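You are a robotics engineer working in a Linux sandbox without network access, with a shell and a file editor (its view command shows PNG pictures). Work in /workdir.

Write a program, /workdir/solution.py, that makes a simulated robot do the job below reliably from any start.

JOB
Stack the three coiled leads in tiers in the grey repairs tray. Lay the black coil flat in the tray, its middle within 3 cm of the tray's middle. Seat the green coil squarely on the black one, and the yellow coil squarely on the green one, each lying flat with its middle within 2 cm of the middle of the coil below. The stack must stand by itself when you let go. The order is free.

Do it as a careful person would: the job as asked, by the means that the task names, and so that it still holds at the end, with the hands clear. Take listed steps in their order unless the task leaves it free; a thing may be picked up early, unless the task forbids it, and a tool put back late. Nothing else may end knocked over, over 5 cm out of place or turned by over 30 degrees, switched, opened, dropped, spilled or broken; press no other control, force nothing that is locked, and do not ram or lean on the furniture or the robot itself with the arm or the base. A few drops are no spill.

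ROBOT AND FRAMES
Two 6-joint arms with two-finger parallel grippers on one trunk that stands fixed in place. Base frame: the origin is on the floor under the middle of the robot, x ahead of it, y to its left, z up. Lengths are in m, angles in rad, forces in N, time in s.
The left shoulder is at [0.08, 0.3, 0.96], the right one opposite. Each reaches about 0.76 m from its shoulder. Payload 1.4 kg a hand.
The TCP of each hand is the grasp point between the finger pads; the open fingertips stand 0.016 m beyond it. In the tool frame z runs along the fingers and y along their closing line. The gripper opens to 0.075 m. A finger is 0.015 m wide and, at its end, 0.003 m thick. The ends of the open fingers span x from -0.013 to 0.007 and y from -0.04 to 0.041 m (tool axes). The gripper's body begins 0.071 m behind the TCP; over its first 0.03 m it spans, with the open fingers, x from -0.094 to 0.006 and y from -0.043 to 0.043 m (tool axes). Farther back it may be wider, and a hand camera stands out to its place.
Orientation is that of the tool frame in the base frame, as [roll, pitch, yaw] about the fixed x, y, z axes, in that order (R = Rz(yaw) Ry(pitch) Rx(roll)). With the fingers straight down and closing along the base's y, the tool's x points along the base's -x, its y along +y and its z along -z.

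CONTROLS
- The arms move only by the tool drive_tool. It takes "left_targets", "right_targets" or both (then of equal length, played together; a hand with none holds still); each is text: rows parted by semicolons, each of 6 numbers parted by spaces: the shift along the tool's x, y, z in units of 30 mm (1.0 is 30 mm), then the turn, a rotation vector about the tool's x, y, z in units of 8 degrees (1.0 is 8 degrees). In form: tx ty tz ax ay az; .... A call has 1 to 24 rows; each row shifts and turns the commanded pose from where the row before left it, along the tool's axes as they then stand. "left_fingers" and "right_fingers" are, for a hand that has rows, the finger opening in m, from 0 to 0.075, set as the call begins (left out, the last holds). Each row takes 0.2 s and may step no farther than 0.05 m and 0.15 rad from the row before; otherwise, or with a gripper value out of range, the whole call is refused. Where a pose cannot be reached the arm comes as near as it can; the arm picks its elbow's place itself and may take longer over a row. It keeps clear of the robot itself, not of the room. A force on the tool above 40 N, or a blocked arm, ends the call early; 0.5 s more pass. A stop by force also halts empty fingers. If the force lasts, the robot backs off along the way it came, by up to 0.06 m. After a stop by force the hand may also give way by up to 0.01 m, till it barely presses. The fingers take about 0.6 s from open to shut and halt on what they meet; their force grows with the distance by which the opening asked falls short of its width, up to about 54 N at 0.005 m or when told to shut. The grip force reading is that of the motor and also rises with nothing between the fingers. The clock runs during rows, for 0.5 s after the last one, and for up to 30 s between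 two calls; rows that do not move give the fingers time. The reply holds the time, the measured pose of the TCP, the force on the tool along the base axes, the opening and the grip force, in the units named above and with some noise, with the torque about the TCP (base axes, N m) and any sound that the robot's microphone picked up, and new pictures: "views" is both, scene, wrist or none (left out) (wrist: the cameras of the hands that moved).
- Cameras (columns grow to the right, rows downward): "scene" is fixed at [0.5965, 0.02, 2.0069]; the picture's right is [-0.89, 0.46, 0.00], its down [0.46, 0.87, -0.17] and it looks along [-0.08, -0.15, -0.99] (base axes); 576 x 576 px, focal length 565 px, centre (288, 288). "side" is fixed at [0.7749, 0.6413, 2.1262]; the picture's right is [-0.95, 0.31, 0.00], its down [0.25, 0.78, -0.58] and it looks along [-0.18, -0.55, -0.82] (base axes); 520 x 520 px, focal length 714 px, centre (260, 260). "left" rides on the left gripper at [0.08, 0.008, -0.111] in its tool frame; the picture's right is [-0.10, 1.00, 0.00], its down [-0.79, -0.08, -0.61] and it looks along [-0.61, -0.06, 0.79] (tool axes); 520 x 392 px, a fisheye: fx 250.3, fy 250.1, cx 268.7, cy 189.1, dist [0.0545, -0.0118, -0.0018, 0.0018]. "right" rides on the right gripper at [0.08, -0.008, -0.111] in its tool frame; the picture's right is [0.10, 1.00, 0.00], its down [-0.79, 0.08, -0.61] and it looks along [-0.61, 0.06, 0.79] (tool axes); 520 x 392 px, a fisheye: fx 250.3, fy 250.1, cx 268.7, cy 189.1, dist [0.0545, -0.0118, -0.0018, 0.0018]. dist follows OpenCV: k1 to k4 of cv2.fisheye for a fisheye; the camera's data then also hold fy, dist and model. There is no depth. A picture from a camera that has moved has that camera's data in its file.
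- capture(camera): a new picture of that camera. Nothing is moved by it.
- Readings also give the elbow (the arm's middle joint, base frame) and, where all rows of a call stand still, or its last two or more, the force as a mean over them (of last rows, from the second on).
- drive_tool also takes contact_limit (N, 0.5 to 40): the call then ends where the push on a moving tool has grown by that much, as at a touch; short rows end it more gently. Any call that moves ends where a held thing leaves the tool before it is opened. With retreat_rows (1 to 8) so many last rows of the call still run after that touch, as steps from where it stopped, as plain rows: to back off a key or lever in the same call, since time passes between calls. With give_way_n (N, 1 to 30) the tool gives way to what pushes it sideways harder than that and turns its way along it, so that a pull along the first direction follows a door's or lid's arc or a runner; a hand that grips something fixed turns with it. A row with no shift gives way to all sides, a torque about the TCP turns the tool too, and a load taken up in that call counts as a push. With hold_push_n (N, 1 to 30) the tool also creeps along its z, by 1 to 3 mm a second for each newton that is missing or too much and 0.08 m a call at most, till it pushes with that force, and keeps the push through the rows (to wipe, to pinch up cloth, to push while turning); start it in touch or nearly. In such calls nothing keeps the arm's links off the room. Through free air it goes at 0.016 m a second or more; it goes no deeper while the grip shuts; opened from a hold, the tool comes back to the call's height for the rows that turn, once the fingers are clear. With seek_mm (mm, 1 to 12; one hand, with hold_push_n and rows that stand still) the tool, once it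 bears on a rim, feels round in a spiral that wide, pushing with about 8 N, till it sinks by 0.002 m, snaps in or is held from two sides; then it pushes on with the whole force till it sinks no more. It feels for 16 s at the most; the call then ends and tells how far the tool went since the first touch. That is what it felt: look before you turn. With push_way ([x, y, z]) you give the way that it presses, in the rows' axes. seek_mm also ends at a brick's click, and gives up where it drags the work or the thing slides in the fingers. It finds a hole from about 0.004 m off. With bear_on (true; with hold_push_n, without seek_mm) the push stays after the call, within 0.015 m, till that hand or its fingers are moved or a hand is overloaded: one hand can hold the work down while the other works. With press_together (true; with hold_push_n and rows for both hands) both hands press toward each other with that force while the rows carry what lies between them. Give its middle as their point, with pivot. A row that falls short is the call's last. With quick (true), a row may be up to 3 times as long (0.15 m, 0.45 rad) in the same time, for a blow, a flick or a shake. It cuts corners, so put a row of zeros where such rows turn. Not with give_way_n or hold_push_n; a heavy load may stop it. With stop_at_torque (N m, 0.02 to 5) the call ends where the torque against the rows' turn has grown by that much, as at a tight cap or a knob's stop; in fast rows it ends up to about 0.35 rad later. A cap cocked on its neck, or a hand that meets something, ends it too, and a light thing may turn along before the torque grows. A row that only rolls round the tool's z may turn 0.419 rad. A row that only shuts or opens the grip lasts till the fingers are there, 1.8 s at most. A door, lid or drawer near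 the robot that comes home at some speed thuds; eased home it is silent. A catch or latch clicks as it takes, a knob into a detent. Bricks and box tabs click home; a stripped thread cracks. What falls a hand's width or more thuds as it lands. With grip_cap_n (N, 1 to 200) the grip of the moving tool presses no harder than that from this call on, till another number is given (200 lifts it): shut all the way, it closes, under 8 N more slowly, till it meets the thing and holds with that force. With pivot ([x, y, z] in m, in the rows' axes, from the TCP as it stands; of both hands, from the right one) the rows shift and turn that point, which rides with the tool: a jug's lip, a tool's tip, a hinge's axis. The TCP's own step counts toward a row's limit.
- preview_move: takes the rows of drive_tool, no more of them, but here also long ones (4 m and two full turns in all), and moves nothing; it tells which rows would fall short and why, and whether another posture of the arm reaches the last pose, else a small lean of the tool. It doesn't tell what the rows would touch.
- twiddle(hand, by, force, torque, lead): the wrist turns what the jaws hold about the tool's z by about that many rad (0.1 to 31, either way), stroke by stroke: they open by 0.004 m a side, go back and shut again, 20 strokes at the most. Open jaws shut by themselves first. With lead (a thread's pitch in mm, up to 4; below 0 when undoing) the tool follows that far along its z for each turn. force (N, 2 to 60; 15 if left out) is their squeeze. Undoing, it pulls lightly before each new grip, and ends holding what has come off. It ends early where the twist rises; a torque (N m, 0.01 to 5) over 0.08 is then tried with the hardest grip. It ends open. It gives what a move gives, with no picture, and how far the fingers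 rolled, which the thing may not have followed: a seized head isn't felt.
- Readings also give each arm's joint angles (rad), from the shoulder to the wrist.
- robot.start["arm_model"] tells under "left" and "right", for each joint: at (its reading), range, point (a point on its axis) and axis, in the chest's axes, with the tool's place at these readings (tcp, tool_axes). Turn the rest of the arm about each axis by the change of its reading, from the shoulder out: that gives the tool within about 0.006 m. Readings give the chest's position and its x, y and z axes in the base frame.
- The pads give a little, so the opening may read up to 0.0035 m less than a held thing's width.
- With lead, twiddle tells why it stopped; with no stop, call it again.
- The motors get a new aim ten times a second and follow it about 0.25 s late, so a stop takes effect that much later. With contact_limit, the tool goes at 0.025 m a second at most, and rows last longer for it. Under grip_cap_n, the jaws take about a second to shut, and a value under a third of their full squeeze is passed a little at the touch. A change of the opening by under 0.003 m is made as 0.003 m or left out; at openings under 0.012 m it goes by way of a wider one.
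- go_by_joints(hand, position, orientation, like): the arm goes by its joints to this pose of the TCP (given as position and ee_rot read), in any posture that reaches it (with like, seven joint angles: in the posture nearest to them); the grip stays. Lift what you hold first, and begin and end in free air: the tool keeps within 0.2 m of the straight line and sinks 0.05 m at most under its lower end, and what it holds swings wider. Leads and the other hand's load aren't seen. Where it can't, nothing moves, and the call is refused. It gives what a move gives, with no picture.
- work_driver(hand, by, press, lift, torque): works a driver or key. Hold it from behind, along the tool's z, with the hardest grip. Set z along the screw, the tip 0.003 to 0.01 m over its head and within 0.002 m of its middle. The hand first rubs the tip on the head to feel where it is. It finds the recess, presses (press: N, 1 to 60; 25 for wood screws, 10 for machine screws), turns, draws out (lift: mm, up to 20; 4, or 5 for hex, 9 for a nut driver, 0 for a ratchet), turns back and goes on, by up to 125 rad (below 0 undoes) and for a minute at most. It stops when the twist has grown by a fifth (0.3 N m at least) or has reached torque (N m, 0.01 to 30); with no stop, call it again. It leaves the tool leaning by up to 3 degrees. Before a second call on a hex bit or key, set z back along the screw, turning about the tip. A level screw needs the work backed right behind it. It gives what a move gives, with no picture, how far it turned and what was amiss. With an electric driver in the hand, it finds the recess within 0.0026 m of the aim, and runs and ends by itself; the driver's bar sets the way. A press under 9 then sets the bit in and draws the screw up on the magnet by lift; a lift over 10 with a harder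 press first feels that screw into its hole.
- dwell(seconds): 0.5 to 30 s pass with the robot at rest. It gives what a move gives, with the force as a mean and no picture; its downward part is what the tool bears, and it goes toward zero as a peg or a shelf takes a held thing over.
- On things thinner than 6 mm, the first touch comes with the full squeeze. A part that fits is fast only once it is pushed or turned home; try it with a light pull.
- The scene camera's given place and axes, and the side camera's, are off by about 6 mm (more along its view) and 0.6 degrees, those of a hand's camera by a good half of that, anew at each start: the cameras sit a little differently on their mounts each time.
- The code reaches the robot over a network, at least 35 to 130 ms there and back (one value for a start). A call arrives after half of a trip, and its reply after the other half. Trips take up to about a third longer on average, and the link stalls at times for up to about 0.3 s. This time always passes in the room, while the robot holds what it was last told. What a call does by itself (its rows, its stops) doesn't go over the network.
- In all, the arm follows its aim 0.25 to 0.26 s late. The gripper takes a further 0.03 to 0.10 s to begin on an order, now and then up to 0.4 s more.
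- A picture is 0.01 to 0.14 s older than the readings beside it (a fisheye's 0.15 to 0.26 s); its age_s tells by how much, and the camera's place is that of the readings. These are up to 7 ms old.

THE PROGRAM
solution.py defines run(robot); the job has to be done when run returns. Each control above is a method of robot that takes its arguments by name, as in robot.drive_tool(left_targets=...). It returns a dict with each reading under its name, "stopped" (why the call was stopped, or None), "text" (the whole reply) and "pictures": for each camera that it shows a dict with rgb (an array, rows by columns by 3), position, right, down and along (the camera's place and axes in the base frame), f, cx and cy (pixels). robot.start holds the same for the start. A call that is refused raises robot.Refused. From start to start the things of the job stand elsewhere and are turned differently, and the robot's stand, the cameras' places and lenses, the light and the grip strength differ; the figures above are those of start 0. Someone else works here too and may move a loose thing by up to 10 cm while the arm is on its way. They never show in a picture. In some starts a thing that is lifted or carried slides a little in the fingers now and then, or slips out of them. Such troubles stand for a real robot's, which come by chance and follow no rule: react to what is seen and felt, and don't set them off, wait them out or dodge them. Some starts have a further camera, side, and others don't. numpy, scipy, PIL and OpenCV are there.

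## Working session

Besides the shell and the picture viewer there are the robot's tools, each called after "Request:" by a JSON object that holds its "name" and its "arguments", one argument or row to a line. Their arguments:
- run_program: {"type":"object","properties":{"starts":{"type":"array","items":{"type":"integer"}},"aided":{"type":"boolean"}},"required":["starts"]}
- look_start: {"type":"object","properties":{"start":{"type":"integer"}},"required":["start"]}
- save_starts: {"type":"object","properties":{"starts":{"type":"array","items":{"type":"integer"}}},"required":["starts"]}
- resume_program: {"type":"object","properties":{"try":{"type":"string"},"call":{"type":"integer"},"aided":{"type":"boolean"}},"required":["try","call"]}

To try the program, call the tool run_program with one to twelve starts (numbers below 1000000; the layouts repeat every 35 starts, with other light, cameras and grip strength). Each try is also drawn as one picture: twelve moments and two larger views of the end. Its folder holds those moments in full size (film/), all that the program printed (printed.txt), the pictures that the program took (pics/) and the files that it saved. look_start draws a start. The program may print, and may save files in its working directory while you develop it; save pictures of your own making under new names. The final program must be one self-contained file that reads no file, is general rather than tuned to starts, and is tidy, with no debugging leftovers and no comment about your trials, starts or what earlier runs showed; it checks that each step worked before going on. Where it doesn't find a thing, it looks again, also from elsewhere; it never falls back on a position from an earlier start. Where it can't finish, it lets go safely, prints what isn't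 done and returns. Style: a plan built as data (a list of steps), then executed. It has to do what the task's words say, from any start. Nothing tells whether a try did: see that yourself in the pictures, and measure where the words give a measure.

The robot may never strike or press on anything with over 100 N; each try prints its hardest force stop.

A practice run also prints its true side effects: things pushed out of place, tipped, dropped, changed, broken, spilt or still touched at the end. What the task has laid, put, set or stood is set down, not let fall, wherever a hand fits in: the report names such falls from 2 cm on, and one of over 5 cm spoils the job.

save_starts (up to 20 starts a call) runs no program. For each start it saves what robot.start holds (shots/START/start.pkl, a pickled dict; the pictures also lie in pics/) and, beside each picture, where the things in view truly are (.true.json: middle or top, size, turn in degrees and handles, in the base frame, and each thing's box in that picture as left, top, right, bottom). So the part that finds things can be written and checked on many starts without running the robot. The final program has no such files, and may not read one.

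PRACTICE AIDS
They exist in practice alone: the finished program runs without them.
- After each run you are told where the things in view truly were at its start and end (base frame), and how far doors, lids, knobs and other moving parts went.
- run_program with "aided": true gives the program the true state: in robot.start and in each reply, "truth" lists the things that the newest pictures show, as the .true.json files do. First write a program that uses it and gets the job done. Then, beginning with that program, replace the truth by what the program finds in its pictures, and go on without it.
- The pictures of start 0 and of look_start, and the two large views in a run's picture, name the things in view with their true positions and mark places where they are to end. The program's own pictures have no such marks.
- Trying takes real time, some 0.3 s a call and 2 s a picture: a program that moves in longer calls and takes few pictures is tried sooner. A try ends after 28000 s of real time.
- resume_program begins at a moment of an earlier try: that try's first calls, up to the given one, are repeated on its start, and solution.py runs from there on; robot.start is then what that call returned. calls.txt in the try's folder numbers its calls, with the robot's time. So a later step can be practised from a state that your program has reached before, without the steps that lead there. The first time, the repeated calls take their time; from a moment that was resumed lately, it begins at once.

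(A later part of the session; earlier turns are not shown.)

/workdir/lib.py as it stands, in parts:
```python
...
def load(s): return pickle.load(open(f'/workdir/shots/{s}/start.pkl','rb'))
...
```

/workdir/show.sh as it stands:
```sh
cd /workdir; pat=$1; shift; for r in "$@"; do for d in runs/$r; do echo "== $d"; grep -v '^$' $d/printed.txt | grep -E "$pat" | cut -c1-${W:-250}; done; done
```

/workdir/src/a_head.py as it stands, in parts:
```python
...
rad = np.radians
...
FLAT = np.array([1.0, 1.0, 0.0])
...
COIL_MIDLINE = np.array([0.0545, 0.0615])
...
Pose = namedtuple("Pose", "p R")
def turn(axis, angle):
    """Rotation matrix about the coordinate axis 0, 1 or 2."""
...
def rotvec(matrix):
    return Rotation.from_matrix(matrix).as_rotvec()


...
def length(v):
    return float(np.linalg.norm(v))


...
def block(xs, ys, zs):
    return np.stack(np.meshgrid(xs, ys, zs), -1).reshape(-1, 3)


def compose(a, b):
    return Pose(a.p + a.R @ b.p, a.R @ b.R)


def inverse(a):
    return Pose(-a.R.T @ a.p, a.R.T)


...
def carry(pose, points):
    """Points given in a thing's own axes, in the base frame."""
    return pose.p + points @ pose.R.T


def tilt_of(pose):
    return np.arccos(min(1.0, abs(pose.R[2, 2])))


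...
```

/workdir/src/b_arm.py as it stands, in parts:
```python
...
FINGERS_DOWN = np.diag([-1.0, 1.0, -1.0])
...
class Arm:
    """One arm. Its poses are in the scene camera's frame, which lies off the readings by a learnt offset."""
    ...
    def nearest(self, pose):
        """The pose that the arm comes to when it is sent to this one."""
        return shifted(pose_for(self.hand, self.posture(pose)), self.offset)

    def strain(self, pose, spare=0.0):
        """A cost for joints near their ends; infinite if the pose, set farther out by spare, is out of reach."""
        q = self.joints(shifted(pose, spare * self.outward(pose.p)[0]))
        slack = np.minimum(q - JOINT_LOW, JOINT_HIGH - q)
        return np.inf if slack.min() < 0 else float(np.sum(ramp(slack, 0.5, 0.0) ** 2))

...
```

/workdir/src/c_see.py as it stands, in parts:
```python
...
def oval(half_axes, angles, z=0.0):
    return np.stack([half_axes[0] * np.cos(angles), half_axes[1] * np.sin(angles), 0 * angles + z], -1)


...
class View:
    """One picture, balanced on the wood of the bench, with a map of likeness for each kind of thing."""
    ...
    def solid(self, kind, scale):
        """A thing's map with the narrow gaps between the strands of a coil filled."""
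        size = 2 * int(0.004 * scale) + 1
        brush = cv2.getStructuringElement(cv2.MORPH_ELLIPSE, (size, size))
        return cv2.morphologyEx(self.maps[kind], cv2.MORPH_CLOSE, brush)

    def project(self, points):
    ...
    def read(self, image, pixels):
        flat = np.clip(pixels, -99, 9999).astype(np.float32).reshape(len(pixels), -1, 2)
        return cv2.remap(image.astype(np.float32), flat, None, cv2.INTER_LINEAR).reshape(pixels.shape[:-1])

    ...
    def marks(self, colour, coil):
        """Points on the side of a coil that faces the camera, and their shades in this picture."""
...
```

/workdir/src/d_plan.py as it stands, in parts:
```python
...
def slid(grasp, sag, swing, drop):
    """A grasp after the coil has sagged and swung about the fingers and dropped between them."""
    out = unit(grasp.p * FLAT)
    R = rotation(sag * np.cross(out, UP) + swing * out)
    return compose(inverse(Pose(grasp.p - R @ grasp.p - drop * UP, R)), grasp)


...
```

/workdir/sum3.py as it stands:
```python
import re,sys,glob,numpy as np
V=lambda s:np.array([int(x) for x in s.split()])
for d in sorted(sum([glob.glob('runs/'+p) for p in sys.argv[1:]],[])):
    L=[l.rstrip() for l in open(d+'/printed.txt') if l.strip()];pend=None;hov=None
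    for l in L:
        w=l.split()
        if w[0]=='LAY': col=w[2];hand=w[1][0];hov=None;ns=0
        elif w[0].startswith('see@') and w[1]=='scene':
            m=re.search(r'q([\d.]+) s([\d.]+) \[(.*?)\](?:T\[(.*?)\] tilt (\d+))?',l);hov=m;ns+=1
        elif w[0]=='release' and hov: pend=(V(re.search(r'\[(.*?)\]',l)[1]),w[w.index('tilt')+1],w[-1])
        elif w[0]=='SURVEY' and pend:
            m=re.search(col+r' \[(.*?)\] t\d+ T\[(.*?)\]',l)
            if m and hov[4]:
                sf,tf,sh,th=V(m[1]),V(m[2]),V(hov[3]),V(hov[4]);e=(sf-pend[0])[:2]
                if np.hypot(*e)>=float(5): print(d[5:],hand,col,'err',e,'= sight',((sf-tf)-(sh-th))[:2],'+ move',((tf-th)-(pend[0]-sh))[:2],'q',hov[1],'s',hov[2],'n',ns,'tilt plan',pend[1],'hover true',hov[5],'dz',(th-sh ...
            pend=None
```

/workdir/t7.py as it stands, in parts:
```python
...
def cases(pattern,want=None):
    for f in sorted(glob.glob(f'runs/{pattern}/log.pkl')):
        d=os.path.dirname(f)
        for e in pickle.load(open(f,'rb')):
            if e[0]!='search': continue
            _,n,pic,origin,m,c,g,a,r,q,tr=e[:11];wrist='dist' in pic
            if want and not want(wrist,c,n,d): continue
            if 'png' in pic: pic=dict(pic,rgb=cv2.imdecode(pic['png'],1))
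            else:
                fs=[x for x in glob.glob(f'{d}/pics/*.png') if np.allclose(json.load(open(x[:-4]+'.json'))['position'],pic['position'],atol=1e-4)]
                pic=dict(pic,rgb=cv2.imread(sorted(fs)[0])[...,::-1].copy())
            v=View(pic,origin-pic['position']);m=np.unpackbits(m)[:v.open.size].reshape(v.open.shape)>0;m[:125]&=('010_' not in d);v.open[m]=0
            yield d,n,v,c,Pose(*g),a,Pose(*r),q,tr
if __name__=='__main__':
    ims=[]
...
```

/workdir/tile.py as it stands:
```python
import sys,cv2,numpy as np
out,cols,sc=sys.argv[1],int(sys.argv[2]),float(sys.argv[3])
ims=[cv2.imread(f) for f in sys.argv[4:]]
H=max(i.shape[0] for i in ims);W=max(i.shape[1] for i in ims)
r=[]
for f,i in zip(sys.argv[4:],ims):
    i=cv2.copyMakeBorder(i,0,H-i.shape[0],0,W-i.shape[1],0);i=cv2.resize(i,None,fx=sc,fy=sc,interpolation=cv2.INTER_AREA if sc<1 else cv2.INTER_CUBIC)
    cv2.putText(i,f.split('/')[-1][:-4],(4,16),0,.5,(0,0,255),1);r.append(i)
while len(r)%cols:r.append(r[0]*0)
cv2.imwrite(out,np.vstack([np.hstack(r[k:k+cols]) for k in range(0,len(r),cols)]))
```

```bash
cd /workdir; python sum.py '018*'; python sum3.py '018*'; W=150 sh show.sh 'hold@|marks|!!' '018*' | cut -c4-150 | sed 's/stopped in row/row/; s/: the held thing.*/ SLIP/'
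```

```text
018_start10 [2, 4, 2] Tlb SLIP BACK x Tlb t0/h14 Tlg t0/h3 Dry Try t2/h4 96 clock 145.8
018_start16 [7, 2, 2] Tlb x Tlb t0/h6 Trg t0/h0 Dry Try SLIP BACK x Try t0/h7 97 clock 153.2
018_start17 [15, 1, 3] Tlb t12/h8 Trg t8/h3 Dry Try t10/h2 88 clock 137.0
018_start18 [16, 4, 11] Tlb t0/h8 Trg via t0/h1 Tlg t6/h-1 Dry Dry Try via SLIP BACK x Try via t0/h4 Tly t20/h6 148 clock 235.8
018_start20 [4, 1, 5] Tlb CHG x Tlb SLIP BACK x Tlb t0/h12 Trg t0/h2 Dry Try t0/h2 97 clock 151.3
018_start28 [5, 8, 4] Tlb t0/h5 Tlg SLIP BACK x Tlg OOR x Tlg x Tlg t0/h-4 Try t2/h3 110 clock 165.9
018_start10 l black err [ 5 -1] = sight [0 1] + move [ 5 -2] q 0.87 s 0.65 n 2 tilt plan 0 hover true 2 dz -16 h 14
018_start16 l black err [ 6 -3] = sight [ 2 -2] + move [ 4 -1] q 0.79 s 0.73 n 2 tilt plan 0 hover true 10 dz -3 h 6
018_start17 l black err [ 5 -2] = sight [1 2] + move [ 4 -4] q 0.88 s 0.77 n 2 tilt plan 12 hover true 20 dz -8 h 8
018_start17 r green err [ 5 -1] = sight [ 2 -1] + move [3 0] q 0.91 s 0.67 n 3 tilt plan 8 hover true 16 dz 3 h 3
018_start18 l yellow err [-2 -5] = sight [-1 -5] + move [-1  0] q 0.79 s 0.58 n 2 tilt plan 20 hover true 14 dz -15 h 6
018_start20 l black err [6 0] = sight [-1  0] + move [7 0] q 0.92 s 0.70 n 2 tilt plan 0 hover true 13 dz -4 h 12
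018_start20 r yellow err [-4 -3] = sight [-1 -1] + move [-3 -2] q 0.93 s 0.67 n 2 tilt plan 0 hover true 1 dz -1 h 2
018_start28 l black err [ 5 -4] = sight [5 1] + move [ 0 -5] q 0.93 s 0.77 n 2 tilt plan 0 hover true 5 dz -3 h 5
018_start28 l green err [-7 -3] = sight [ 0 -3] + move [-7  0] q 0.91 s 0.57 n 2 tilt plan 0 hover true 2 dz 9 h -4
runs/018_start10
 marks 209
 hold@15 misfit 0.169 -> 0.163 turn 3 [0 0 2]  tilt 5 true 5 -4 w 0.0206
   !! call 16 ['row 9 (left hand) SLIP
 marks 432
 hold@29 misfit 0.140 -> 0.140 turn 0 [0 0 0]  tilt 35 true 37 -22 w 0.0148
 hold@31 misfit 0.263 -> 0.260 turn 6 [1 0 2]  tilt 0 true 2 -18 w 0.0148
 hold@34 misfit 0.267 -> 0.267 turn 0 [0 0 0]  tilt 0 true 2 -16 w 0.0148
 marks 350
 hold@51 misfit 0.122 -> 0.122 turn 0 [0 0 0]  tilt 7 true 6 -7 w 0.0223
 hold@53 misfit 0.239 -> 0.219 turn 3 [0 0 -2]  tilt 1 true 3 -3 w 0.0212
 hold@56 misfit 0.251 -> 0.220 turn 3 [0 0 -2]  tilt 0 true 3 -3 w 0.0212
 marks 264
 hold@84 misfit 0.095 -> 0.095 turn 0 [0 0 0]  tilt 1 true 2 1 w 0.0151
 hold@86 misfit 0.176 -> 0.119 turn 6 [1 1 4] SLID tilt 9 true 6 -6 w 0.0148
 hold@89 misfit 0.134 -> 0.113 turn 4 [-1 0 -5]  tilt 7 true 3 -7 w 0.0148
runs/018_start16
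 marks 311
 hold@23 misfit 0.300 -> 0.282 turn 6 [0 -1 -4]  tilt 0 true 2 -3 w 0.0183
 hold@26 misfit 0.313 -> 0.288 turn 11 [0 0 8]  tilt 7 true 9 -5 w 0.0151
 hold@29 misfit 0.319 -> 0.300 turn 8 [0 0 6]  tilt 8 true 10 -3 w 0.0151
 marks 266
 hold@46 misfit 0.223 -> 0.222 turn 3 [0 0 2]  tilt 10 true 10 1 w 0.0221
 hold@48 misfit 0.339 -> 0.331 turn 2 [0 0 -3]  tilt 0 true 2 1 w 0.0218
 hold@51 misfit 0.343 -> 0.334 turn 4 [-1 0 -6]  tilt 0 true 1 1 w 0.0218
 marks 298
   !! call 74 ['row 5 (right hand) SLIP
 marks 289
 hold@85 misfit 0.141 -> 0.141 turn 0 [0 0 0]  tilt 6 true 5 -1 w 0.0221
 hold@87 misfit 0.264 -> 0.174 turn 6 [1 0 2] SLID tilt 6 true 2 -4 w 0.0216
 hold@90 misfit 0.201 -> 0.201 turn 0 [0 0 0]  tilt 0 true 4 -4 w 0.0216
runs/018_start17
 marks 366
 hold@15 misfit 0.201 -> 0.196 turn 3 [0 0 2]  tilt 1 true 1 0 w 0.018
 hold@17 misfit 0.194 -> 0.194 turn 0 [0 0 0]  tilt 21 true 19 -7 w 0.0177
 hold@20 misfit 0.273 -> 0.235 turn 2 [0 0 0]  tilt 20 true 20 -8 w 0.0165
 marks 271
 hold@38 misfit 0.270 -> 0.183 turn 2 [0 0 -2] SLID tilt 2 true 2 -1 w 0.016
 hold@40 misfit 0.179 -> 0.179 turn 0 [0 0 0]  tilt 2 true 2 -1 w 0.016
 hold@42 misfit 0.300 -> 0.206 turn 3 [1 0 -5] SLID tilt 14 true 18 3 w 0.0155
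 hold@45 misfit 0.202 -> 0.202 turn 0 [0 0 0]  tilt 11 true 15 3 w 0.0155
 hold@48 misfit 0.208 -> 0.208 turn 0 [0 0 0]  tilt 12 true 16 3 w 0.0155
 marks 305
 hold@75 misfit 0.128 -> 0.128 turn 0 [0 0 0]  tilt 2 true 2 0 w 0.0163
 hold@77 misfit 0.161 -> 0.161 turn 0 [0 0 0]  tilt 17 true 16 -1 w 0.0163
 hold@80 misfit 0.154 -> 0.154 turn 0 [0 0 0]  tilt 12 true 12 -1 w 0.0163
runs/018_start18
 marks 288
 hold@15 misfit 0.136 -> 0.136 turn 0 [0 0 0]  tilt 1 true 1 0 w 0.023
 hold@17 misfit 0.265 -> 0.205 turn 4 [0 0 2]  tilt 7 true 9 -8 w 0.0223
 hold@20 misfit 0.247 -> 0.197 turn 2 [0 0 0]  tilt 6 true 8 -7 w 0.0223
 marks 280
 hold@37 misfit 0.142 -> 0.142 turn 0 [0 0 0]  tilt 5 true 4 -1 w 0.0164
 hold@39 misfit 0.203 -> 0.203 turn 0 [0 0 0]  tilt 11 true 11 -2 w 0.0164
 hold@42 misfit 0.198 -> 0.198 turn 0 [0 0 0]  tilt 0 true 1 -1 w 0.0164
 marks 261
 hold@57 misfit 0.283 -> 0.153 turn 4 [0 -1 0] SLID tilt 6 true 3 -2 w 0.0189
 hold@59 misfit 0.226 -> 0.215 turn 4 [0 0 -5]  tilt 15 true 14 -5 w 0.0189
 hold@62 misfit 0.220 -> 0.220 turn 0 [0 0 0]  tilt 12 true 11 -5 w 0.0189
 marks 299
   !! call 98 ['row 5 (right hand) SLIP
 marks 307
 hold@109 misfit 0.104 -> 0.104 turn 0 [0 0 0]  tilt 1 true 1 0 w 0.0145
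 hold@111 misfit 0.110 -> 0.110 turn 0 [0 0 0]  tilt 2 true 1 0 w 0.0145
 hold@113 misfit 0.284 -> 0.186 turn 3 [0 -1 -8] SLID tilt 3 true 4 -4 w 0.0143
 hold@116 misfit 0.165 -> 0.165 turn 0 [0 0 0]  tilt 0 true 2 -5 w 0.0143
 marks 234
 hold@133 misfit 0.151 -> 0.151 turn 0 [0 0 0]  tilt 2 true 1 -1 w 0.0211
 hold@135 misfit 0.359 -> 0.252 turn 19 [1 0 6] SLID tilt 27 true 20 -14 w 0.0152
 hold@138 misfit 0.273 -> 0.262 turn 6 [1 0 -6]  tilt 21 true 14 -15 w 0.0151
runs/018_start20
 marks 334
   !! call 21 ['row 6 (left hand) SLIP
 marks 312
 hold@32 misfit 0.205 -> 0.205 turn 0 [0 0 0]  tilt 1 true 1 0 w 0.0196
 hold@34 misfit 0.296 -> 0.279 turn 2 [0 0 2]  tilt 7 true 8 -4 w 0.0196
 hold@37 misfit 0.344 -> 0.279 turn 6 [1 0 -2]  tilt 4 true 13 -4 w 0.0179
 marks 250
 hold@54 misfit 0.206 -> 0.206 turn 0 [0 0 0]  tilt 2 true 1 1 w 0.0171
 hold@56 misfit 0.305 -> 0.294 turn 4 [1 0 2]  tilt 0 true 3 2 w 0.0171
 hold@59 misfit 0.317 -> 0.296 turn 3 [0 0 -4]  tilt 1 true 3 1 w 0.0171
 marks 315
 hold@85 misfit 0.112 -> 0.112 turn 0 [0 0 0]  tilt 4 true 4 -1 w 0.0148
 hold@87 misfit 0.124 -> 0.124 turn 0 [0 0 0]  tilt 0 true 1 -1 w 0.0148
 hold@90 misfit 0.110 -> 0.110 turn 0 [0 0 0]  tilt 0 true 1 -1 w 0.0148
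runs/018_start28
 marks 398
 hold@15 misfit 0.246 -> 0.234 turn 2 [0 0 2]  tilt 6 true 6 -3 w 0.0196
 hold@17 misfit 0.263 -> 0.243 turn 2 [0 0 2]  tilt 6 true 6 -2 w 0.0196
 hold@19 misfit 0.259 -> 0.245 turn 2 [0 0 2]  tilt 7 true 6 -2 w 0.0193
 hold@21 misfit 0.256 -> 0.235 turn 2 [0 0 2]  tilt 0 true 4 -1 w 0.0193
 hold@24 misfit 0.245 -> 0.233 turn 3 [0 0 -2]  tilt 0 true 4 -2 w 0.0193
 marks 334
   !! call 40 ['row 7 (left hand) SLIP
   !! call 51 ['left hand out of reach, approached as far as the arm can: row 8 (row 8: the arm would meet the other arm; short by 0.006 m and 0.0 
 marks 284
 hold@72 misfit 0.186 -> 0.173 turn 3 [0 0 2]  tilt 2 true 3 0 w 0.0186
 hold@74 misfit 0.186 -> 0.175 turn 3 [0 0 2]  tilt 2 true 4 0 w 0.0186
 hold@76 misfit 0.303 -> 0.224 turn 9 [0 -1 4] SLID tilt 9 true 7 8 w 0.0175
 hold@79 misfit 0.212 -> 0.208 turn 3 [0 0 2]  tilt 3 true 2 9 w 0.0175
 marks 274
 hold@98 misfit 0.297 -> 0.171 turn 2 [0 1 -5] SLID tilt 7 true 8 2 w 0.0189
 hold@100 misfit 0.225 -> 0.192 turn 2 [0 0 0]  tilt 6 true 6 -1 w 0.0186
 hold@103 misfit 0.234 -> 0.173 turn 2 [0 0 0] SLID tilt 4 true 3 -2 w 0.0186
```

```bash
cd /workdir; grep -v '^$' runs/018_start28/printed.txt | cut -c1-230 | sed -n 22,50p; cat > t15.py <<'EOF'
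exec(open('t7.py').read().split("if __name__")[0])
def mkview(pic,origin,m):
    pic=dict(pic,rgb=cv2.imdecode(pic['png'],1));v=View(pic,origin-pic['position']);v.open[np.unpackbits(m)[:v.open.size].reshape(v.open.shape)>0]=0;return v
def holds(pattern):
    for f in sorted(glob.glob(f'runs/{pattern}/log.pkl')):
        d=os.path.dirname(f)[5:]
        for e in pickle.load(open(f,'rb')):
            if e[0]=='marks': ref=(mkview(*e[2:5]),e[5],Pose(*e[6]));g0=None
            elif e[0]=='trace':
                g0=g0 or Pose(*e[6]);yield d,e[1],ref,mkview(*e[2:5]),Pose(*e[5]),g0,e[7]
if __name__=='__main__':
    ims=[]
    for arg in sys.argv[1:]:
        run,ns=arg.split(':');ns=[int(x) for x in ns.split(',')]
        for d,n,(rv,c,coil),v,pose,g,t in holds(run):
            if n not in ns: continue
            pts=rv.marks(c,coil)[0]
            for vv,cp in((rv,coil),(v,compose(pose,inverse(g)))):
                im=np.ascontiguousarray((255*(vv.picture['rgb']/255.)**.65).astype(np.uint8)[40:260,40:480,::-1])
                for q in vv.project(carry(cp,pts))[::2]: cv2.circle(im,(int(q[0]-40),int(q[1]-40)),0,(0,0,255),-1)
                cv2.putText(im,'%s %d'%(d[4:],n),(4,16),0,.5,(0,255,255),1);ims.append(im)
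    while len(ims)%4: ims.append(ims[0]*0)
    cv2.imwrite('v/t.png',np.vstack([np.hstack(ims[k:k+4]) for k in range(0,len(ims),4)]))
EOF
python t15.py 018_start18:135,113,57 018_start16:26,48,87 018_start20:37,59 018_start28:76 018_start17:42
```

```text
     go [508 202 968] err [3 0 4] F [-5.1, 2.8, -1.4] w 0.0352 
   lay -> True
SURVEY call 31 t38 tray [531 151] T[521 141 925] tilt 0 | green [419 -131 915] t0 T[411 -136 915] tilt 0 | yellow [691 -225 915] t0 T[679 -230 915] tilt 0 | black [535 148 919] t0 T[525 142 919] tilt 0
 TAKE left green angle 76 pitch 42 reach 0.546
    see@33 wrist green d [-15 1 3] [-6.  2.  0.] q0.98 s0.70 
     go [375 -176 968] err [1 2 -1] F [3.7, -6.4, 1.4] w 0.0421 
    see@35 wrist green d [-2 -1 -5] [-6.  2.  0.] q1.02 s0.77 
     go [375 -176 923] err [1 -2 3] F [1.8, -2.9, 0.7] w 0.0421 
    marks 334
   take -> True w 0.0223 err [0 -3 4] read z 946 F [-0.4, 0.7, 0.2]
 LAY left green black
      !! call 40 ['stopped in row 7 (left hand): the held thing left the tool; the commanded pose is now the measured one']
     go [377 -177 1047] err [6 -2 11] F [0.9, -2.8, 1.9] w 0.0 FALSE
   PUT BACK w 0.0
   lay -> False
SURVEY call 43 t59 tray [530 151] T[521 141 925] tilt 0 | yellow [691 -225 915] t0 T[679 -230 915] tilt 0 | black [535 148 919] t0 T[525 142 919] tilt 0 | green [401 -180 915] t0 T[394 -185 915] tilt 0
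 TAKE left green angle 76 pitch 47 reach 0.564
     go [351 -218 968] err [4 -7 48] F [1.7, -0.7, 7.3] w 0.0419 
    see@45 wrist green d [1 -13 -10] [-5.  1.  0.] q0.94 s0.48 
     go [351 -218 968] err [4 -3 48] F [-2.8, 10.2, 6.9] w 0.0419 
    see@47 wrist green d [8 -17 -13] [-2. -1. -0.] q0.85 s0.50 
     go [351 -218 968] err [0 2 57] F [-5.9, 18.1, 7.0] w 0.0416 
    see@49 wrist green d [2 -1 -3] [-2. -1. -0.] q0.95 s0.45 
      !! call 51 ['left hand out of reach, approached as far as the arm can: row 8 (row 8: the arm would meet the other arm; short by 0.006 m and 0.0 rad)']
     go [351 -218 923] err [3 -12 99] F [-4.6, 13.3, 11.8] w 0.0416 FALSE
   take -> False w 0.0416 err [2 -13 99] read z 1020 F [-4.6, 13.3, 11.8]
     go [240 300 1010] err [-5 6 -11] F [1.4, 0.1, 2.0] w 0.0347 
SURVEY call 55 t80 tray [530 151] T[521 141 925] tilt 0 | yellow [691 -225 915] t0 T[679 -230 915] tilt 0 | black [535 148 919] t0 T[525 142 919] tilt 0 | green [401 -180 915] t0 T[394 -185 915] tilt 0
 TAKE left green angle 29 pitch 47 reach 0.595
```

View /workdir/v/t.png

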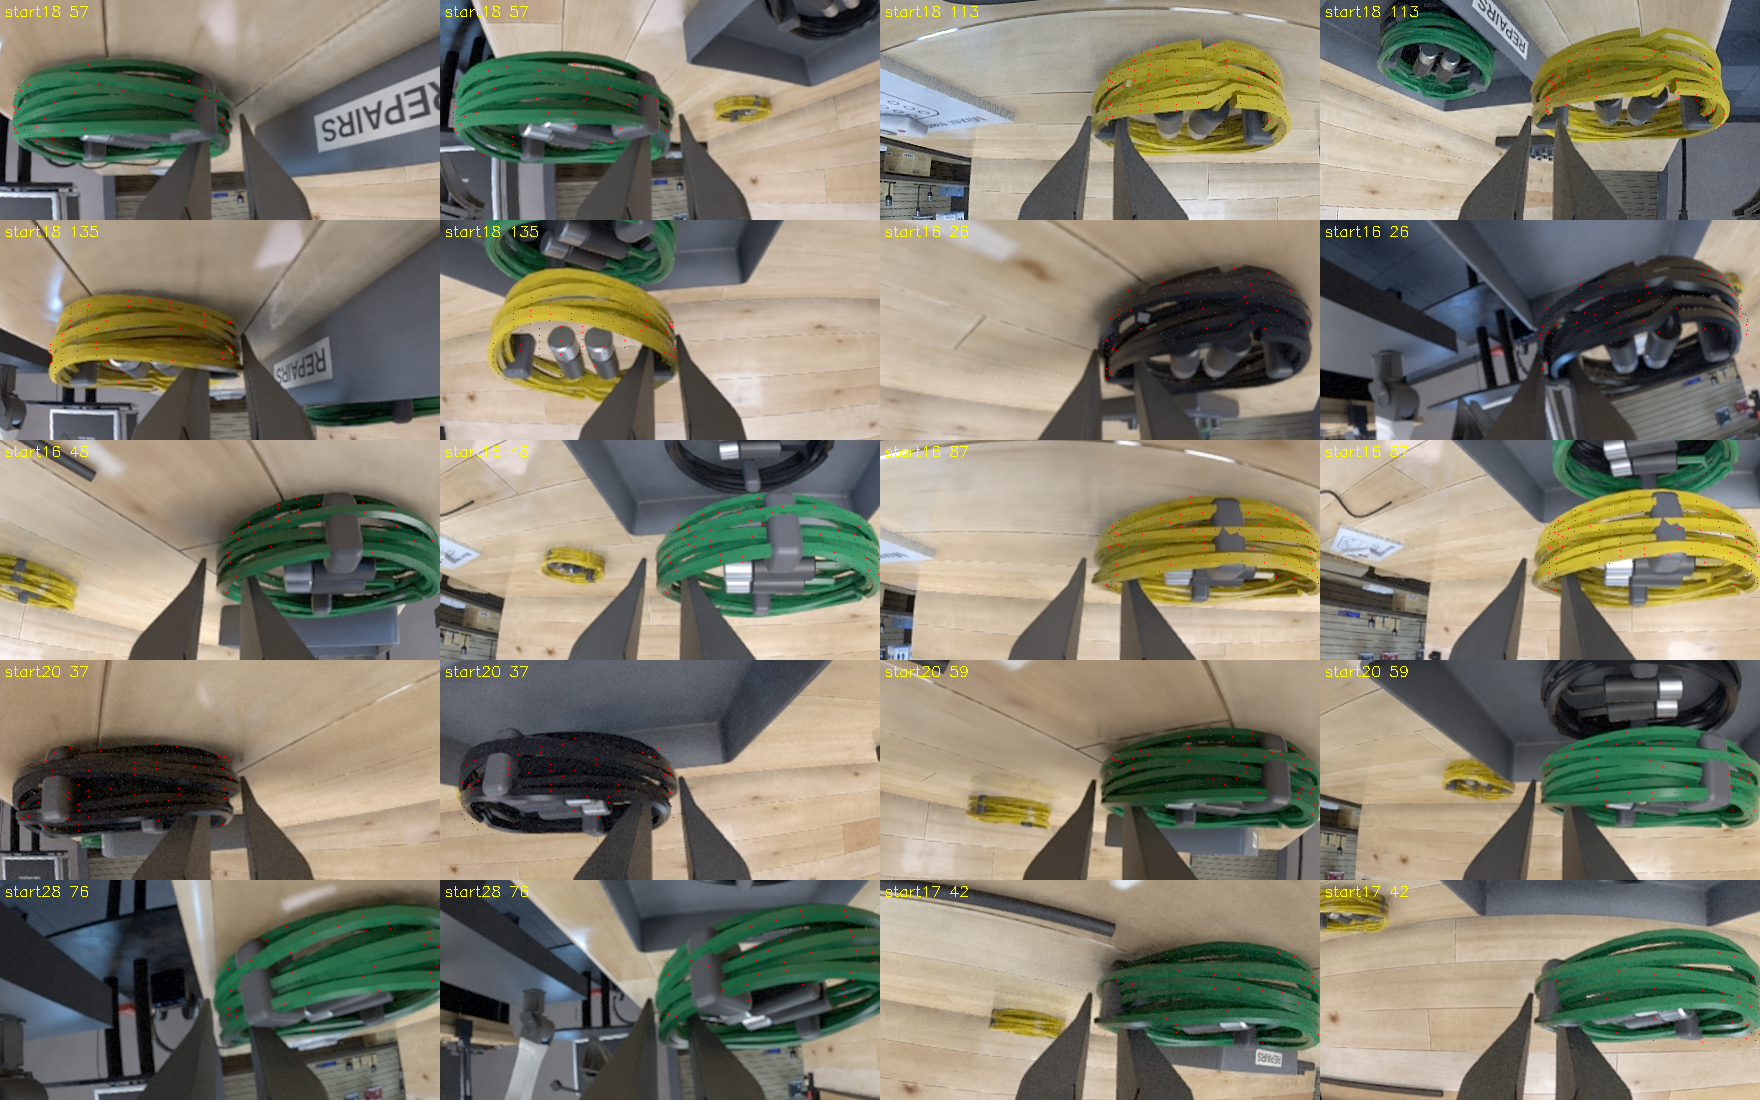

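```bash
cd /workdir; grep -v '^$' runs/018_start28/printed.txt | cut -c1-230 | sed -n 50,66p; ls runs/018_start28/pics | head -40 | tr '\n' ' '; python tile.py v/t2.png 3 0.8 $(ls runs/018_start28/pics/*scene*.png | sed -n 6,11p)
```

```text
 TAKE left green angle 29 pitch 47 reach 0.595
    see@57 wrist green d [5 -11 14] [ 1.  2. -0.] q0.45 s0.95 
   take -> False w 0.0416 err [-2 0 48] read z 968 F [4.4, -6.1, 2.3]
SURVEY call 59 t93 tray [530 151] T[521 141 925] tilt 0 | yellow [691 -225 915] t0 T[679 -230 915] tilt 0 | black [535 148 919] t0 T[525 142 919] tilt 0 | green [401 -180 915] t0 T[394 -185 915] tilt 0
 TAKE left green angle 53 pitch 47 reach 0.595
     go [342 -195 968] err [1 -3 27] F [-1.1, 3.9, 0.3] w 0.0416 
    see@61 wrist green d [-9 16 14] [-1.  0.  0.] q0.96 s0.50 
     go [342 -195 968] err [-1 1 -13] F [3.4, -4.4, -0.1] w 0.0416 
    see@63 wrist green d [3 11 1] [-6.  1.  0.] q0.91 s0.62 
     go [342 -195 968] err [1 -1 -4] F [-0.1, -2.1, -1.5] w 0.0416 
    see@65 wrist green d [2 5 0] [-5.  2.  0.] q1.02 s0.62 
     go [342 -195 968] err [2 -2 2] F [1.6, -4.2, 0.5] w 0.0416 
     go [342 -195 923] err [-2 0 -3] F [-1.0, -0.5, 1.4] w 0.0416 
    marks 284
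   take -> True w 0.0198 err [-2 -2 -2] read z 939 F [-0.8, -0.4, 2.4]
 LAY left green black
    hold@72 misfit 0.186 -> 0.173 turn 3 [0 0 2]  tilt 2 true 3 0 w 0.0186
000_left.json 000_left.png 000_right.json 000_right.png 000_scene.json 000_scene.png 000_side.json 000_side.png 006_scene.json 006_scene.png 009_left.json 009_left.png 011_left.json 011_left.png 012_scene.json 012_scene.png 015_left.json 015_left.png 018_left.json 018_left.png 020_left.json 020_left.png 022_left.json 022_left.png 025_left.json 025_left.png 026_scene.json 026_scene.png 028_left.json 028_left.png 029_scene.json 029_scene.png 036_scene.json 036_scene.png 039_left.json 039_left.png 041_left.json 041_left.png 042_scene.json 042_scene.png 
```

View /workdir/v/t2.png

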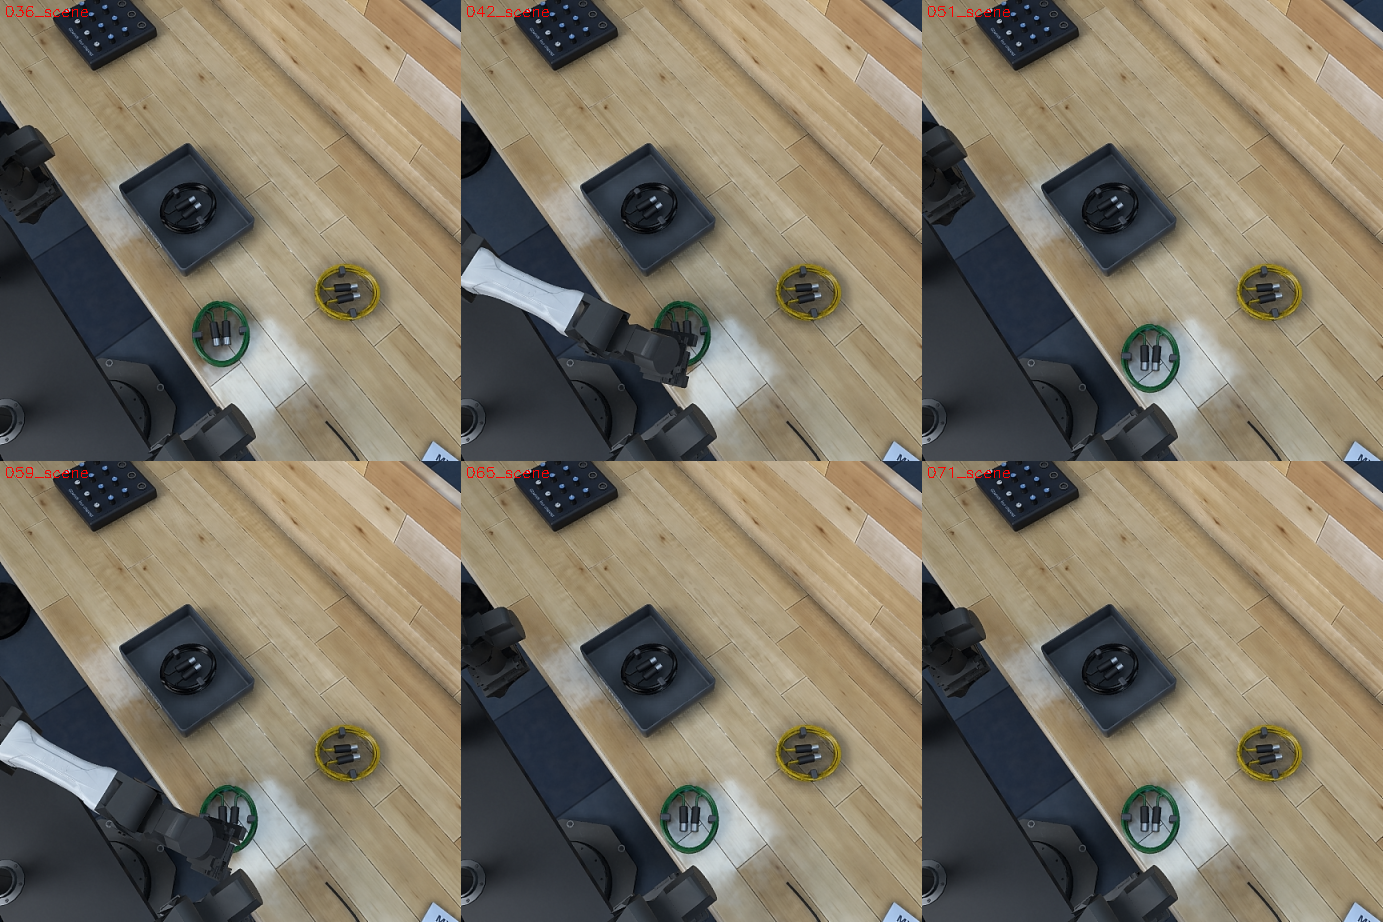

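```bash
cd /workdir; grep -v '^$' runs/018_start10/printed.txt | cut -c1-200 | sed -n 12,30p; cat > t16.py <<'EOF'
exec(open('lib.py').read())
class Fake: pass
r=Fake();r.start=load(10);arm=Arm(r,'left')
print('max level z (or lean deg at z=1.05) by reach/pitch/side-angle')
for side in (0,40,70):
  for pitch in (15,26,35,42,47):
    row=[]
    for d in (.28,.34,.40,.46,.52,.58):
        R=turn(2,rad(side))@turn(1,-rad(pitch))@FINGERS_DOWN
        zs=[z for z in np.arange(.92,1.2,.01) if arm.strain(Pose(np.array([.08+d,.3,z]),R))<np.inf]
        P=Pose(np.array([.08+d,.3,1.05]),R);n=arm.nearest(P)
        row.append('%.2f-%.2f(%2.0f,%3.0f)'%(min(zs),max(zs),np.degrees(length(rotvec(n.R.T@R))),1e3*length(n.p-P.p)) if zs else '        -        ')
    print(side,pitch,*row)
EOF
python t16.py
```

```text
      !! call 16 ['stopped in row 9 (left hand): the held thing left the tool; the commanded pose is now the measured one']
     go [507 157 1029] err [-15 53 12] F [1.4, 0.5, 1.4] w 0.0 FALSE
   PUT BACK w 0.0
   lay -> False
     go [240 300 1010] err [-11 0 -2] F [2.5, -0.2, 3.0] w 0.0351 
SURVEY call 19 t28 tray [518 97] T[520 91 925] tilt 0 | green [432 -157 915] t0 T[434 -165 915] tilt 0 | yellow [730 -47 915] t0 T[732 -53 915] tilt 0 | black [530 201 956] t37 T[532 195 952] tilt 37
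 TAKE left black angle 29 pitch 35 reach 0.471
    see@21 wrist black d [-7 -19 1] [-0. -4. -1.] q0.96 s0.97 
     go [523 242 1042] err [0 0 1] F [-5.1, 3.1, -2.7] w 0.042 
    see@23 wrist black d [4 -3 -6] [-1. -5. -1.] q0.98 s0.95 
     go [523 242 997] err [0 -1 2] F [2.4, -1.2, 0.8] w 0.042 
    marks 432
   take -> True w 0.0151 err [0 1 3] read z 1007 F [4.9, -2.9, 2.0]
 LAY left black tray
     go [523 241 1089] err [10 -4 1] F [-8.2, 6.9, -10.6] w 0.0148 
    hold@29 misfit 0.140 -> 0.140 turn 0 [0 0 0]  tilt 35 true 37 -22 w 0.0148
    hold@31 misfit 0.263 -> 0.260 turn 6 [1 0 2]  tilt 0 true 2 -18 w 0.0148
    see@32 scene black d [-3 -9 0] [-0.  0.  3.] q0.87 s0.68 [508 90 1020]T[511 87 1002] tilt 2
     go [509 152 1000] err [-2 1 -7] F [0.4, -1.4, -0.3] w 0.0148 
max level z (or lean deg at z=1.05) by reach/pitch/side-angle
0 15 0.92-1.08( 0,  0) 0.92-1.06( 0,  0) 0.92-1.03( 5, 20) 0.92-0.97(10,  0)         -                 -        
0 26 0.92-1.13( 0,  0) 0.92-1.12( 0,  0) 0.92-1.10( 0,  0) 0.92-1.05( 0,  0) 0.92-0.96(11,  1)         -        
0 35 0.92-1.17( 0,  0) 0.92-1.17( 0,  0) 0.92-1.15( 0,  0) 0.92-1.10( 0,  0) 0.92-1.03( 2,  1) 0.92-0.92(14,  0)
0 42 0.92-1.19( 0,  0) 0.92-1.19( 0,  0) 0.92-1.18( 0,  0) 0.92-1.14( 0,  0) 0.92-1.08( 0,  0) 0.92-0.99( 7,  0)
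0 47 0.92-1.19( 0,  0) 0.92-1.19( 0,  0) 0.92-1.19( 0,  0) 0.92-1.16( 0,  0) 0.92-1.11( 0,  0) 0.92-1.03( 2,  0)
40 15 0.92-1.06( 0,  0) 0.92-1.05( 0,  0) 0.92-1.02(10, 45) 0.92-0.96(12,  0)         -                 -        
40 26 0.92-1.10( 0,  0) 0.92-1.09( 0,  0) 0.92-1.07( 0,  0) 0.92-1.02( 3,  1) 0.92-0.92(15,  0)         -        
40 35 0.92-1.13( 0,  0) 0.92-1.13( 0,  0) 0.92-1.11( 0,  0) 0.92-1.07( 0,  0) 0.92-0.99( 8,  0)         -        
40 42 0.92-1.16( 0,  0) 0.92-1.16( 0,  0) 0.92-1.14( 0,  0) 0.92-1.10( 0,  0) 0.92-1.03( 2,  0)         -        
40 47 0.92-1.18( 0,  0) 0.92-1.18( 0,  0) 0.92-1.16( 0,  0) 0.92-1.12( 0,  0) 0.92-1.06( 0,  0) 0.92-0.96(10,  0)
70 15 0.92-1.04( 2,  9) 0.92-1.02( 6, 26) 0.92-0.99(19, 75) 0.92-0.94(18, 17)         -                 -        
70 26 0.92-1.05( 0,  0) 0.92-1.04( 2,  8) 0.92-1.01(12, 49) 0.92-0.96(15, 19)         -                 -        
70 35 0.92-1.05( 0,  0) 0.92-1.05( 0,  0) 0.92-1.03( 6, 24) 0.92-0.98(13, 22)         -                 -        
70 42 0.92-1.05( 0,  0) 0.92-1.05( 0,  0) 0.92-1.04( 2, 10) 0.92-1.00(11, 24)         -                 -        
70 47 0.92-1.05( 0,  0) 0.92-1.06( 0,  0) 0.92-1.04( 0,  1) 0.92-1.01(10, 26)         -                 -        
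```

```bash
cd /workdir; cat > t17.py <<'EOF'
exec(open('t15.py').read().split("if __name__")[0])
def feats(v,colour):
    light=v.maps['light'];fine=cv2.GaussianBlur(light,(0,0),1.2)-cv2.GaussianBlur(light,(0,0),6)
    return cv2.GaussianBlur(v.maps[colour],(0,0),1.5),fine
def marks(v,colour,coil):
    angles = rad(np.arange(0.0, 360, 4))
    points = np.vstack([oval(COIL_MIDLINE + 0.003, angles, z) for z in np.arange(-0.026, 0.023, 0.002)])
    points = points[np.sum(points * FLAT * (carry(inverse(coil), v.origin) - points), 1) > 0.0005]
    px=v.project(carry(coil,points));ok=v.read(v.open,px)>.5;points,px=points[ok],px[ok]
    a,b=(v.read(f,px) for f in feats(v,colour))
    own=v.read(cv2.erode(v.solid(colour,1000),np.ones((5,5))),px)>.5
    return points,a,b,own
def ncc(a,b):
    a=a-a.mean(-1,keepdims=True);b=b-b.mean();return a@b/(np.linalg.norm(a,axis=-1)*length(b)+1e-9)
slides = block(rad(np.arange(-10, 37, 2)), rad(np.arange(-24, 25, 2)), (0.0, 0.002,0.004, 0.006))
for d,n,(rv,c,coil),v,pose,g,t in holds(sys.argv[1]):
    pts,a,b,own=marks(rv,c,coil)
    poses=[compose(pose,inverse(slid(g,*s))) for s in slides]
    px=v.project(np.array([carry(p,pts) for p in poses]))
    A,B=(v.read(f,px) for f in feats(v,c))
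    s1,s2=ncc(A,a),ncc(B[:,own],b[own]);z=np.abs(slides).sum(1).argmin()
    def f(s):
        k=s.argmax();return '%.2f>%.2f (%3.0f %3.0f %1.0f)'%(s[z],s[k],*np.degrees(slides[k][:2]),slides[k][2]*1e3)
    k=(s1+s2).argmax()
    print(d[4:].ljust(8),'%3d'%n,c[0],f(s1),f(s2),f((s1+s2)/2),'tilt %2.0f > %2.0f true %s'%(np.degrees(tilt_of(poses[z])),np.degrees(tilt_of(poses[k])),t.get('tilt')))
EOF
python t17.py '018*'
```

```text
Traceback (most recent call last):
  File "/workdir/t17.py", line 1, in <module>
    exec(open('t15.py').read().split("if __name__")[0])
    ~~~~^^^^^^^^^^^^^^^^^^^^^^^^^^^^^^^^^^^^^^^^^^^^^^^
  File "<string>", line 1
    exec(open('t7.py').read().split("
                                    ^
SyntaxError: unterminated string literal (detected at line 1)
```

```bash
cd /workdir; sed -i "1s/.*/exec(open('t15.py').read().rsplit('if __na'+'me__',1)[0])/" t17.py; python t17.py '018*'
```

```text
start10   15 b 0.94>0.95 ( -2  -2 0) 0.75>0.79 (  0   2 2) 0.85>0.87 (  0   2 2) tilt  5 >  5 true 5
start10   29 b 0.88>0.88 (  0   0 0) 0.87>0.87 (  0   0 0) 0.88>0.88 (  0   0 0) tilt 35 > 35 true 37
start10   31 b 0.64>0.70 (  2   0 0) 0.69>0.76 (  0  -2 0) 0.66>0.73 (  2   0 0) tilt  0 >  2 true 2
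start10   34 b 0.55>0.59 (  2   0 0) 0.67>0.72 (  2   0 0) 0.61>0.65 (  2   0 0) tilt  0 >  2 true 2
start10   51 g 0.95>0.95 (  0   0 0) 0.81>0.81 (  0   0 0) 0.88>0.88 (  0   0 0) tilt  7 >  7 true 6
start10   53 g 0.78>0.81 ( -6  -4 0) 0.18>0.28 (  2   2 0) 0.48>0.52 (  2   2 0) tilt  1 >  3 true 3
start10   56 g 0.79>0.82 ( -6  -4 0) 0.13>0.32 (  8   4 0) 0.46>0.52 (  2   2 0) tilt  0 >  3 true 3
start10   84 y 0.99>0.99 (  0   0 0) 0.92>0.92 (  0   0 0) 0.96>0.96 (  0   0 0) tilt  1 >  1 true 2
start10   86 y 0.96>0.97 ( -2   2 0) 0.19>0.79 ( -4   4 0) 0.58>0.87 ( -4   4 0) tilt  4 >  9 true 6
start10   89 y 0.93>0.97 (  0   0 2) 0.01>0.71 ( -4   2 2) 0.47>0.84 (  0   0 2) tilt  1 >  1 true 3
start16   23 b 0.83>0.88 (  2  -4 0) -0.03>0.46 (  6  -8 2) 0.40>0.66 (  6  -8 2) tilt  0 > 10 true 2
start16   26 b 0.63>0.69 ( -2  -2 6) -0.02>0.25 ( 18   0 0) 0.31>0.40 ( 12  -6 2) tilt  7 >  6 true 9
start16   29 b 0.70>0.74 (  2  -6 6) -0.11>0.25 ( 22  -6 4) 0.30>0.42 ( 12 -10 6) tilt  8 >  8 true 10
start16   46 g 0.96>0.96 (  0   0 0) 0.87>0.87 (  0   0 0) 0.91>0.91 (  0   0 0) tilt 10 > 10 true 10
start16   48 g 0.92>0.92 (  0   0 0) 0.66>0.66 (  0   0 0) 0.79>0.79 (  0   0 0) tilt  0 >  0 true 2
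start16   51 g 0.91>0.91 (  2  -2 0) 0.47>0.47 (  0   0 0) 0.69>0.69 (  0   0 0) tilt  0 >  0 true 1
start16   85 y 0.98>0.98 (  0   0 0) 0.88>0.88 (  0   0 0) 0.93>0.93 (  0   0 0) tilt  6 >  6 true 5
start16   87 y 0.81>0.95 ( -2   4 2) -0.10>0.59 ( -2   6 0) 0.35>0.76 ( -2   6 0) tilt  1 >  6 true 2
start16   90 y 0.79>0.95 (  0   2 2) -0.18>0.55 ( -2   6 0) 0.30>0.73 ( -2   4 2) tilt  6 >  2 true 4
start17   15 b 0.92>0.92 (  0   0 0) 0.82>0.82 (  0   0 0) 0.87>0.87 (  0   0 0) tilt  1 >  1 true 1
start17   17 b 0.82>0.82 (  0   0 0) 0.74>0.74 (  0   0 0) 0.78>0.78 (  0   0 0) tilt 21 > 21 true 19
start17   20 b 0.73>0.74 ( -2  -2 0) 0.10>0.38 (  0  -2 0) 0.41>0.55 (  0  -2 0) tilt 20 > 22 true 20
start17   38 g 0.89>0.98 (  2   0 0) 0.02>0.85 (  2   0 0) 0.46>0.91 (  2   0 0) tilt  0 >  2 true 2
start17   40 g 0.88>0.98 (  2   0 0) -0.05>0.86 (  2   0 0) 0.42>0.92 (  2   0 0) tilt  0 >  2 true 2
start17   42 g 0.67>0.94 (  4   2 0) 0.01>0.51 (  6  -2 2) 0.34>0.72 (  6  -2 2) tilt 17 > 13 true 18
start17   45 g 0.68>0.94 (  6   0 0) -0.01>0.47 (  2   2 0) 0.33>0.70 (  6  -2 2) tilt 15 > 10 true 15
start17   48 g 0.69>0.94 (  4  -2 2) 0.04>0.59 (  2   2 0) 0.37>0.75 (  4   0 0) tilt 16 > 14 true 16
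start17   75 y 0.98>0.98 (  0   0 0) 0.85>0.85 (  0   0 0) 0.91>0.91 (  0   0 0) tilt  2 >  2 true 2
start17   77 y 0.95>0.95 (  2   2 0) 0.79>0.79 (  0   0 0) 0.87>0.87 (  0   0 0) tilt 17 > 17 true 16
start17   80 y 0.95>0.95 (  0   0 0) 0.79>0.79 (  0   0 0) 0.87>0.87 (  0   0 0) tilt 12 > 12 true 12
start18   15 b 0.92>0.92 (  0   0 0) 0.93>0.93 (  0   0 0) 0.93>0.93 (  0   0 0) tilt  1 >  1 true 1
start18   17 b 0.78>0.84 ( -2  -4 0) 0.29>0.64 ( -2  -4 0) 0.54>0.74 ( -2  -4 0) tilt  7 > 12 true 9
start18   20 b 0.78>0.83 (  0  -2 0) 0.35>0.62 (  0  -2 0) 0.56>0.72 (  0  -2 0) tilt  6 >  7 true 8
start18   37 g 0.98>0.98 (  0   0 0) 0.86>0.86 (  0   0 0) 0.92>0.92 (  0   0 0) tilt  5 >  5 true 4
start18   39 g 0.97>0.97 (  0   0 0) 0.78>0.78 (  0   0 0) 0.87>0.87 (  0   0 0) tilt 11 > 11 true 11
start18   42 g 0.95>0.96 (  0   2 2) 0.71>0.71 (  0   0 0) 0.83>0.83 (  0   0 0) tilt  0 >  0 true 1
start18   57 g 0.78>0.94 (  2  -2 0) -0.01>0.58 (  0  -4 0) 0.39>0.75 (  0  -4 0) tilt  2 >  6 true 3
start18   59 g 0.78>0.94 (  2   0 2) 0.07>0.52 (  0  -2 2) 0.43>0.73 (  2   0 2) tilt 12 > 11 true 14
start18   62 g 0.79>0.93 (  2   0 2) 0.08>0.57 (  0  -4 0) 0.44>0.75 (  2  -2 0) tilt  9 > 10 true 11
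start18  109 y 0.99>0.99 (  0   0 0) 0.85>0.85 (  0   0 0) 0.92>0.92 (  0   0 0) tilt  1 >  1 true 1
start18  111 y 0.99>0.99 (  0   0 0) 0.84>0.84 (  0   0 0) 0.91>0.91 (  0   0 0) tilt  2 >  2 true 1
start18  113 y 0.58>0.94 (  2  -2 6) -0.07>0.64 (  4  -2 6) 0.26>0.79 (  4  -2 6) tilt  0 >  5 true 4
start18  116 y 0.59>0.95 (  2  -2 6) -0.07>0.66 (  4  -2 6) 0.26>0.80 (  4  -2 6) tilt  2 >  2 true 2
start18  133 y 0.97>0.97 (  0   0 0) 0.76>0.76 (  0   0 0) 0.87>0.87 (  0   0 0) tilt  2 >  2 true 1
start18  135 y 0.35>0.82 (  0 -12 2) -0.01>0.43 (  0 -14 0) 0.17>0.62 (  0 -14 0) tilt  8 > 21 true 20
start18  138 y 0.36>0.85 (  0 -12 2) -0.09>0.51 (  2 -14 0) 0.14>0.68 (  2 -14 0) tilt  3 > 15 true 14
start20   32 b 0.75>0.77 (  4   6 2) 0.76>0.76 (  0   0 0) 0.76>0.76 (  0   0 0) tilt  1 >  1 true 1
start20   34 b 0.72>0.78 (  0   2 0) 0.03>0.55 (  0   2 0) 0.38>0.67 (  0   2 0) tilt  7 >  6 true 8
start20   37 b 0.55>0.75 (  2  -6 0) 0.17>0.41 (  0  -6 0) 0.36>0.57 (  0  -6 0) tilt  4 >  9 true 13
start20   54 g 0.97>0.97 (  0   0 0) 0.85>0.85 (  0   0 0) 0.91>0.91 (  0   0 0) tilt  2 >  2 true 1
start20   56 g 0.92>0.93 (  0  -2 2) 0.77>0.77 (  0   0 0) 0.85>0.85 (  0   0 0) tilt  0 >  0 true 3
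start20   59 g 0.89>0.92 (  2   0 0) 0.68>0.68 (  0   0 0) 0.79>0.79 (  0   0 0) tilt  1 >  1 true 3
start20   85 y 0.98>0.98 (  0   0 0) 0.88>0.88 (  0   0 0) 0.93>0.93 (  0   0 0) tilt  4 >  4 true 4
start20   87 y 0.96>0.96 (  0   0 0) 0.79>0.79 (  0   0 0) 0.88>0.88 (  0   0 0) tilt  0 >  0 true 1
start20   90 y 0.97>0.97 (  0  -2 2) 0.80>0.80 (  0   0 0) 0.88>0.88 (  0   0 0) tilt  0 >  0 true 1
start28   15 b 0.79>0.79 (  0   0 0) 0.62>0.62 (  0   0 0) 0.71>0.71 (  0   0 0) tilt  6 >  6 true 6
start28   17 b 0.77>0.77 ( -2   0 0) 0.56>0.58 ( -2   0 0) 0.67>0.68 ( -2   0 0) tilt  6 >  7 true 6
start28   19 b 0.78>0.78 (  0   0 0) 0.59>0.59 (  0   0 0) 0.69>0.69 (  0   0 0) tilt  7 >  7 true 6
start28   21 b 0.85>0.85 (  0   0 0) 0.51>0.59 ( -2   0 0) 0.68>0.72 ( -2   0 0) tilt  0 >  2 true 4
start28   24 b 0.84>0.84 (  2   2 0) 0.52>0.57 ( -2   0 0) 0.68>0.70 ( -2   0 0) tilt  0 >  2 true 4
start28   72 g 0.81>0.87 ( -2   2 0) 0.49>0.68 ( -2   0 2) 0.65>0.76 ( -2   2 0) tilt  2 >  4 true 3
start28   74 g 0.80>0.87 ( -4   2 2) 0.46>0.67 ( -2   0 2) 0.63>0.76 ( -2   0 2) tilt  2 >  3 true 4
start28   76 g 0.67>0.75 ( -4   4 2) 0.08>0.56 ( -4   8 0) 0.37>0.65 ( -4   8 0) tilt  0 >  9 true 7
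start28   79 g 0.70>0.80 ( -4   4 2) 0.15>0.62 ( -6  10 0) 0.42>0.68 ( -4   8 0) tilt  7 >  3 true 2
start28   98 y 0.75>0.94 (  2  -4 0) -0.27>0.65 (  2   2 4) 0.24>0.79 (  2   2 4) tilt  6 >  5 true 8
start28  100 y 0.55>0.88 (  4  -4 0) -0.19>0.73 (  2   0 4) 0.18>0.79 (  2   0 4) tilt  6 >  6 true 6
start28  103 y 0.47>0.86 (  4  -2 2) -0.19>0.60 (  2   2 6) 0.14>0.71 (  2   2 6) tilt  3 >  0 true 3
```

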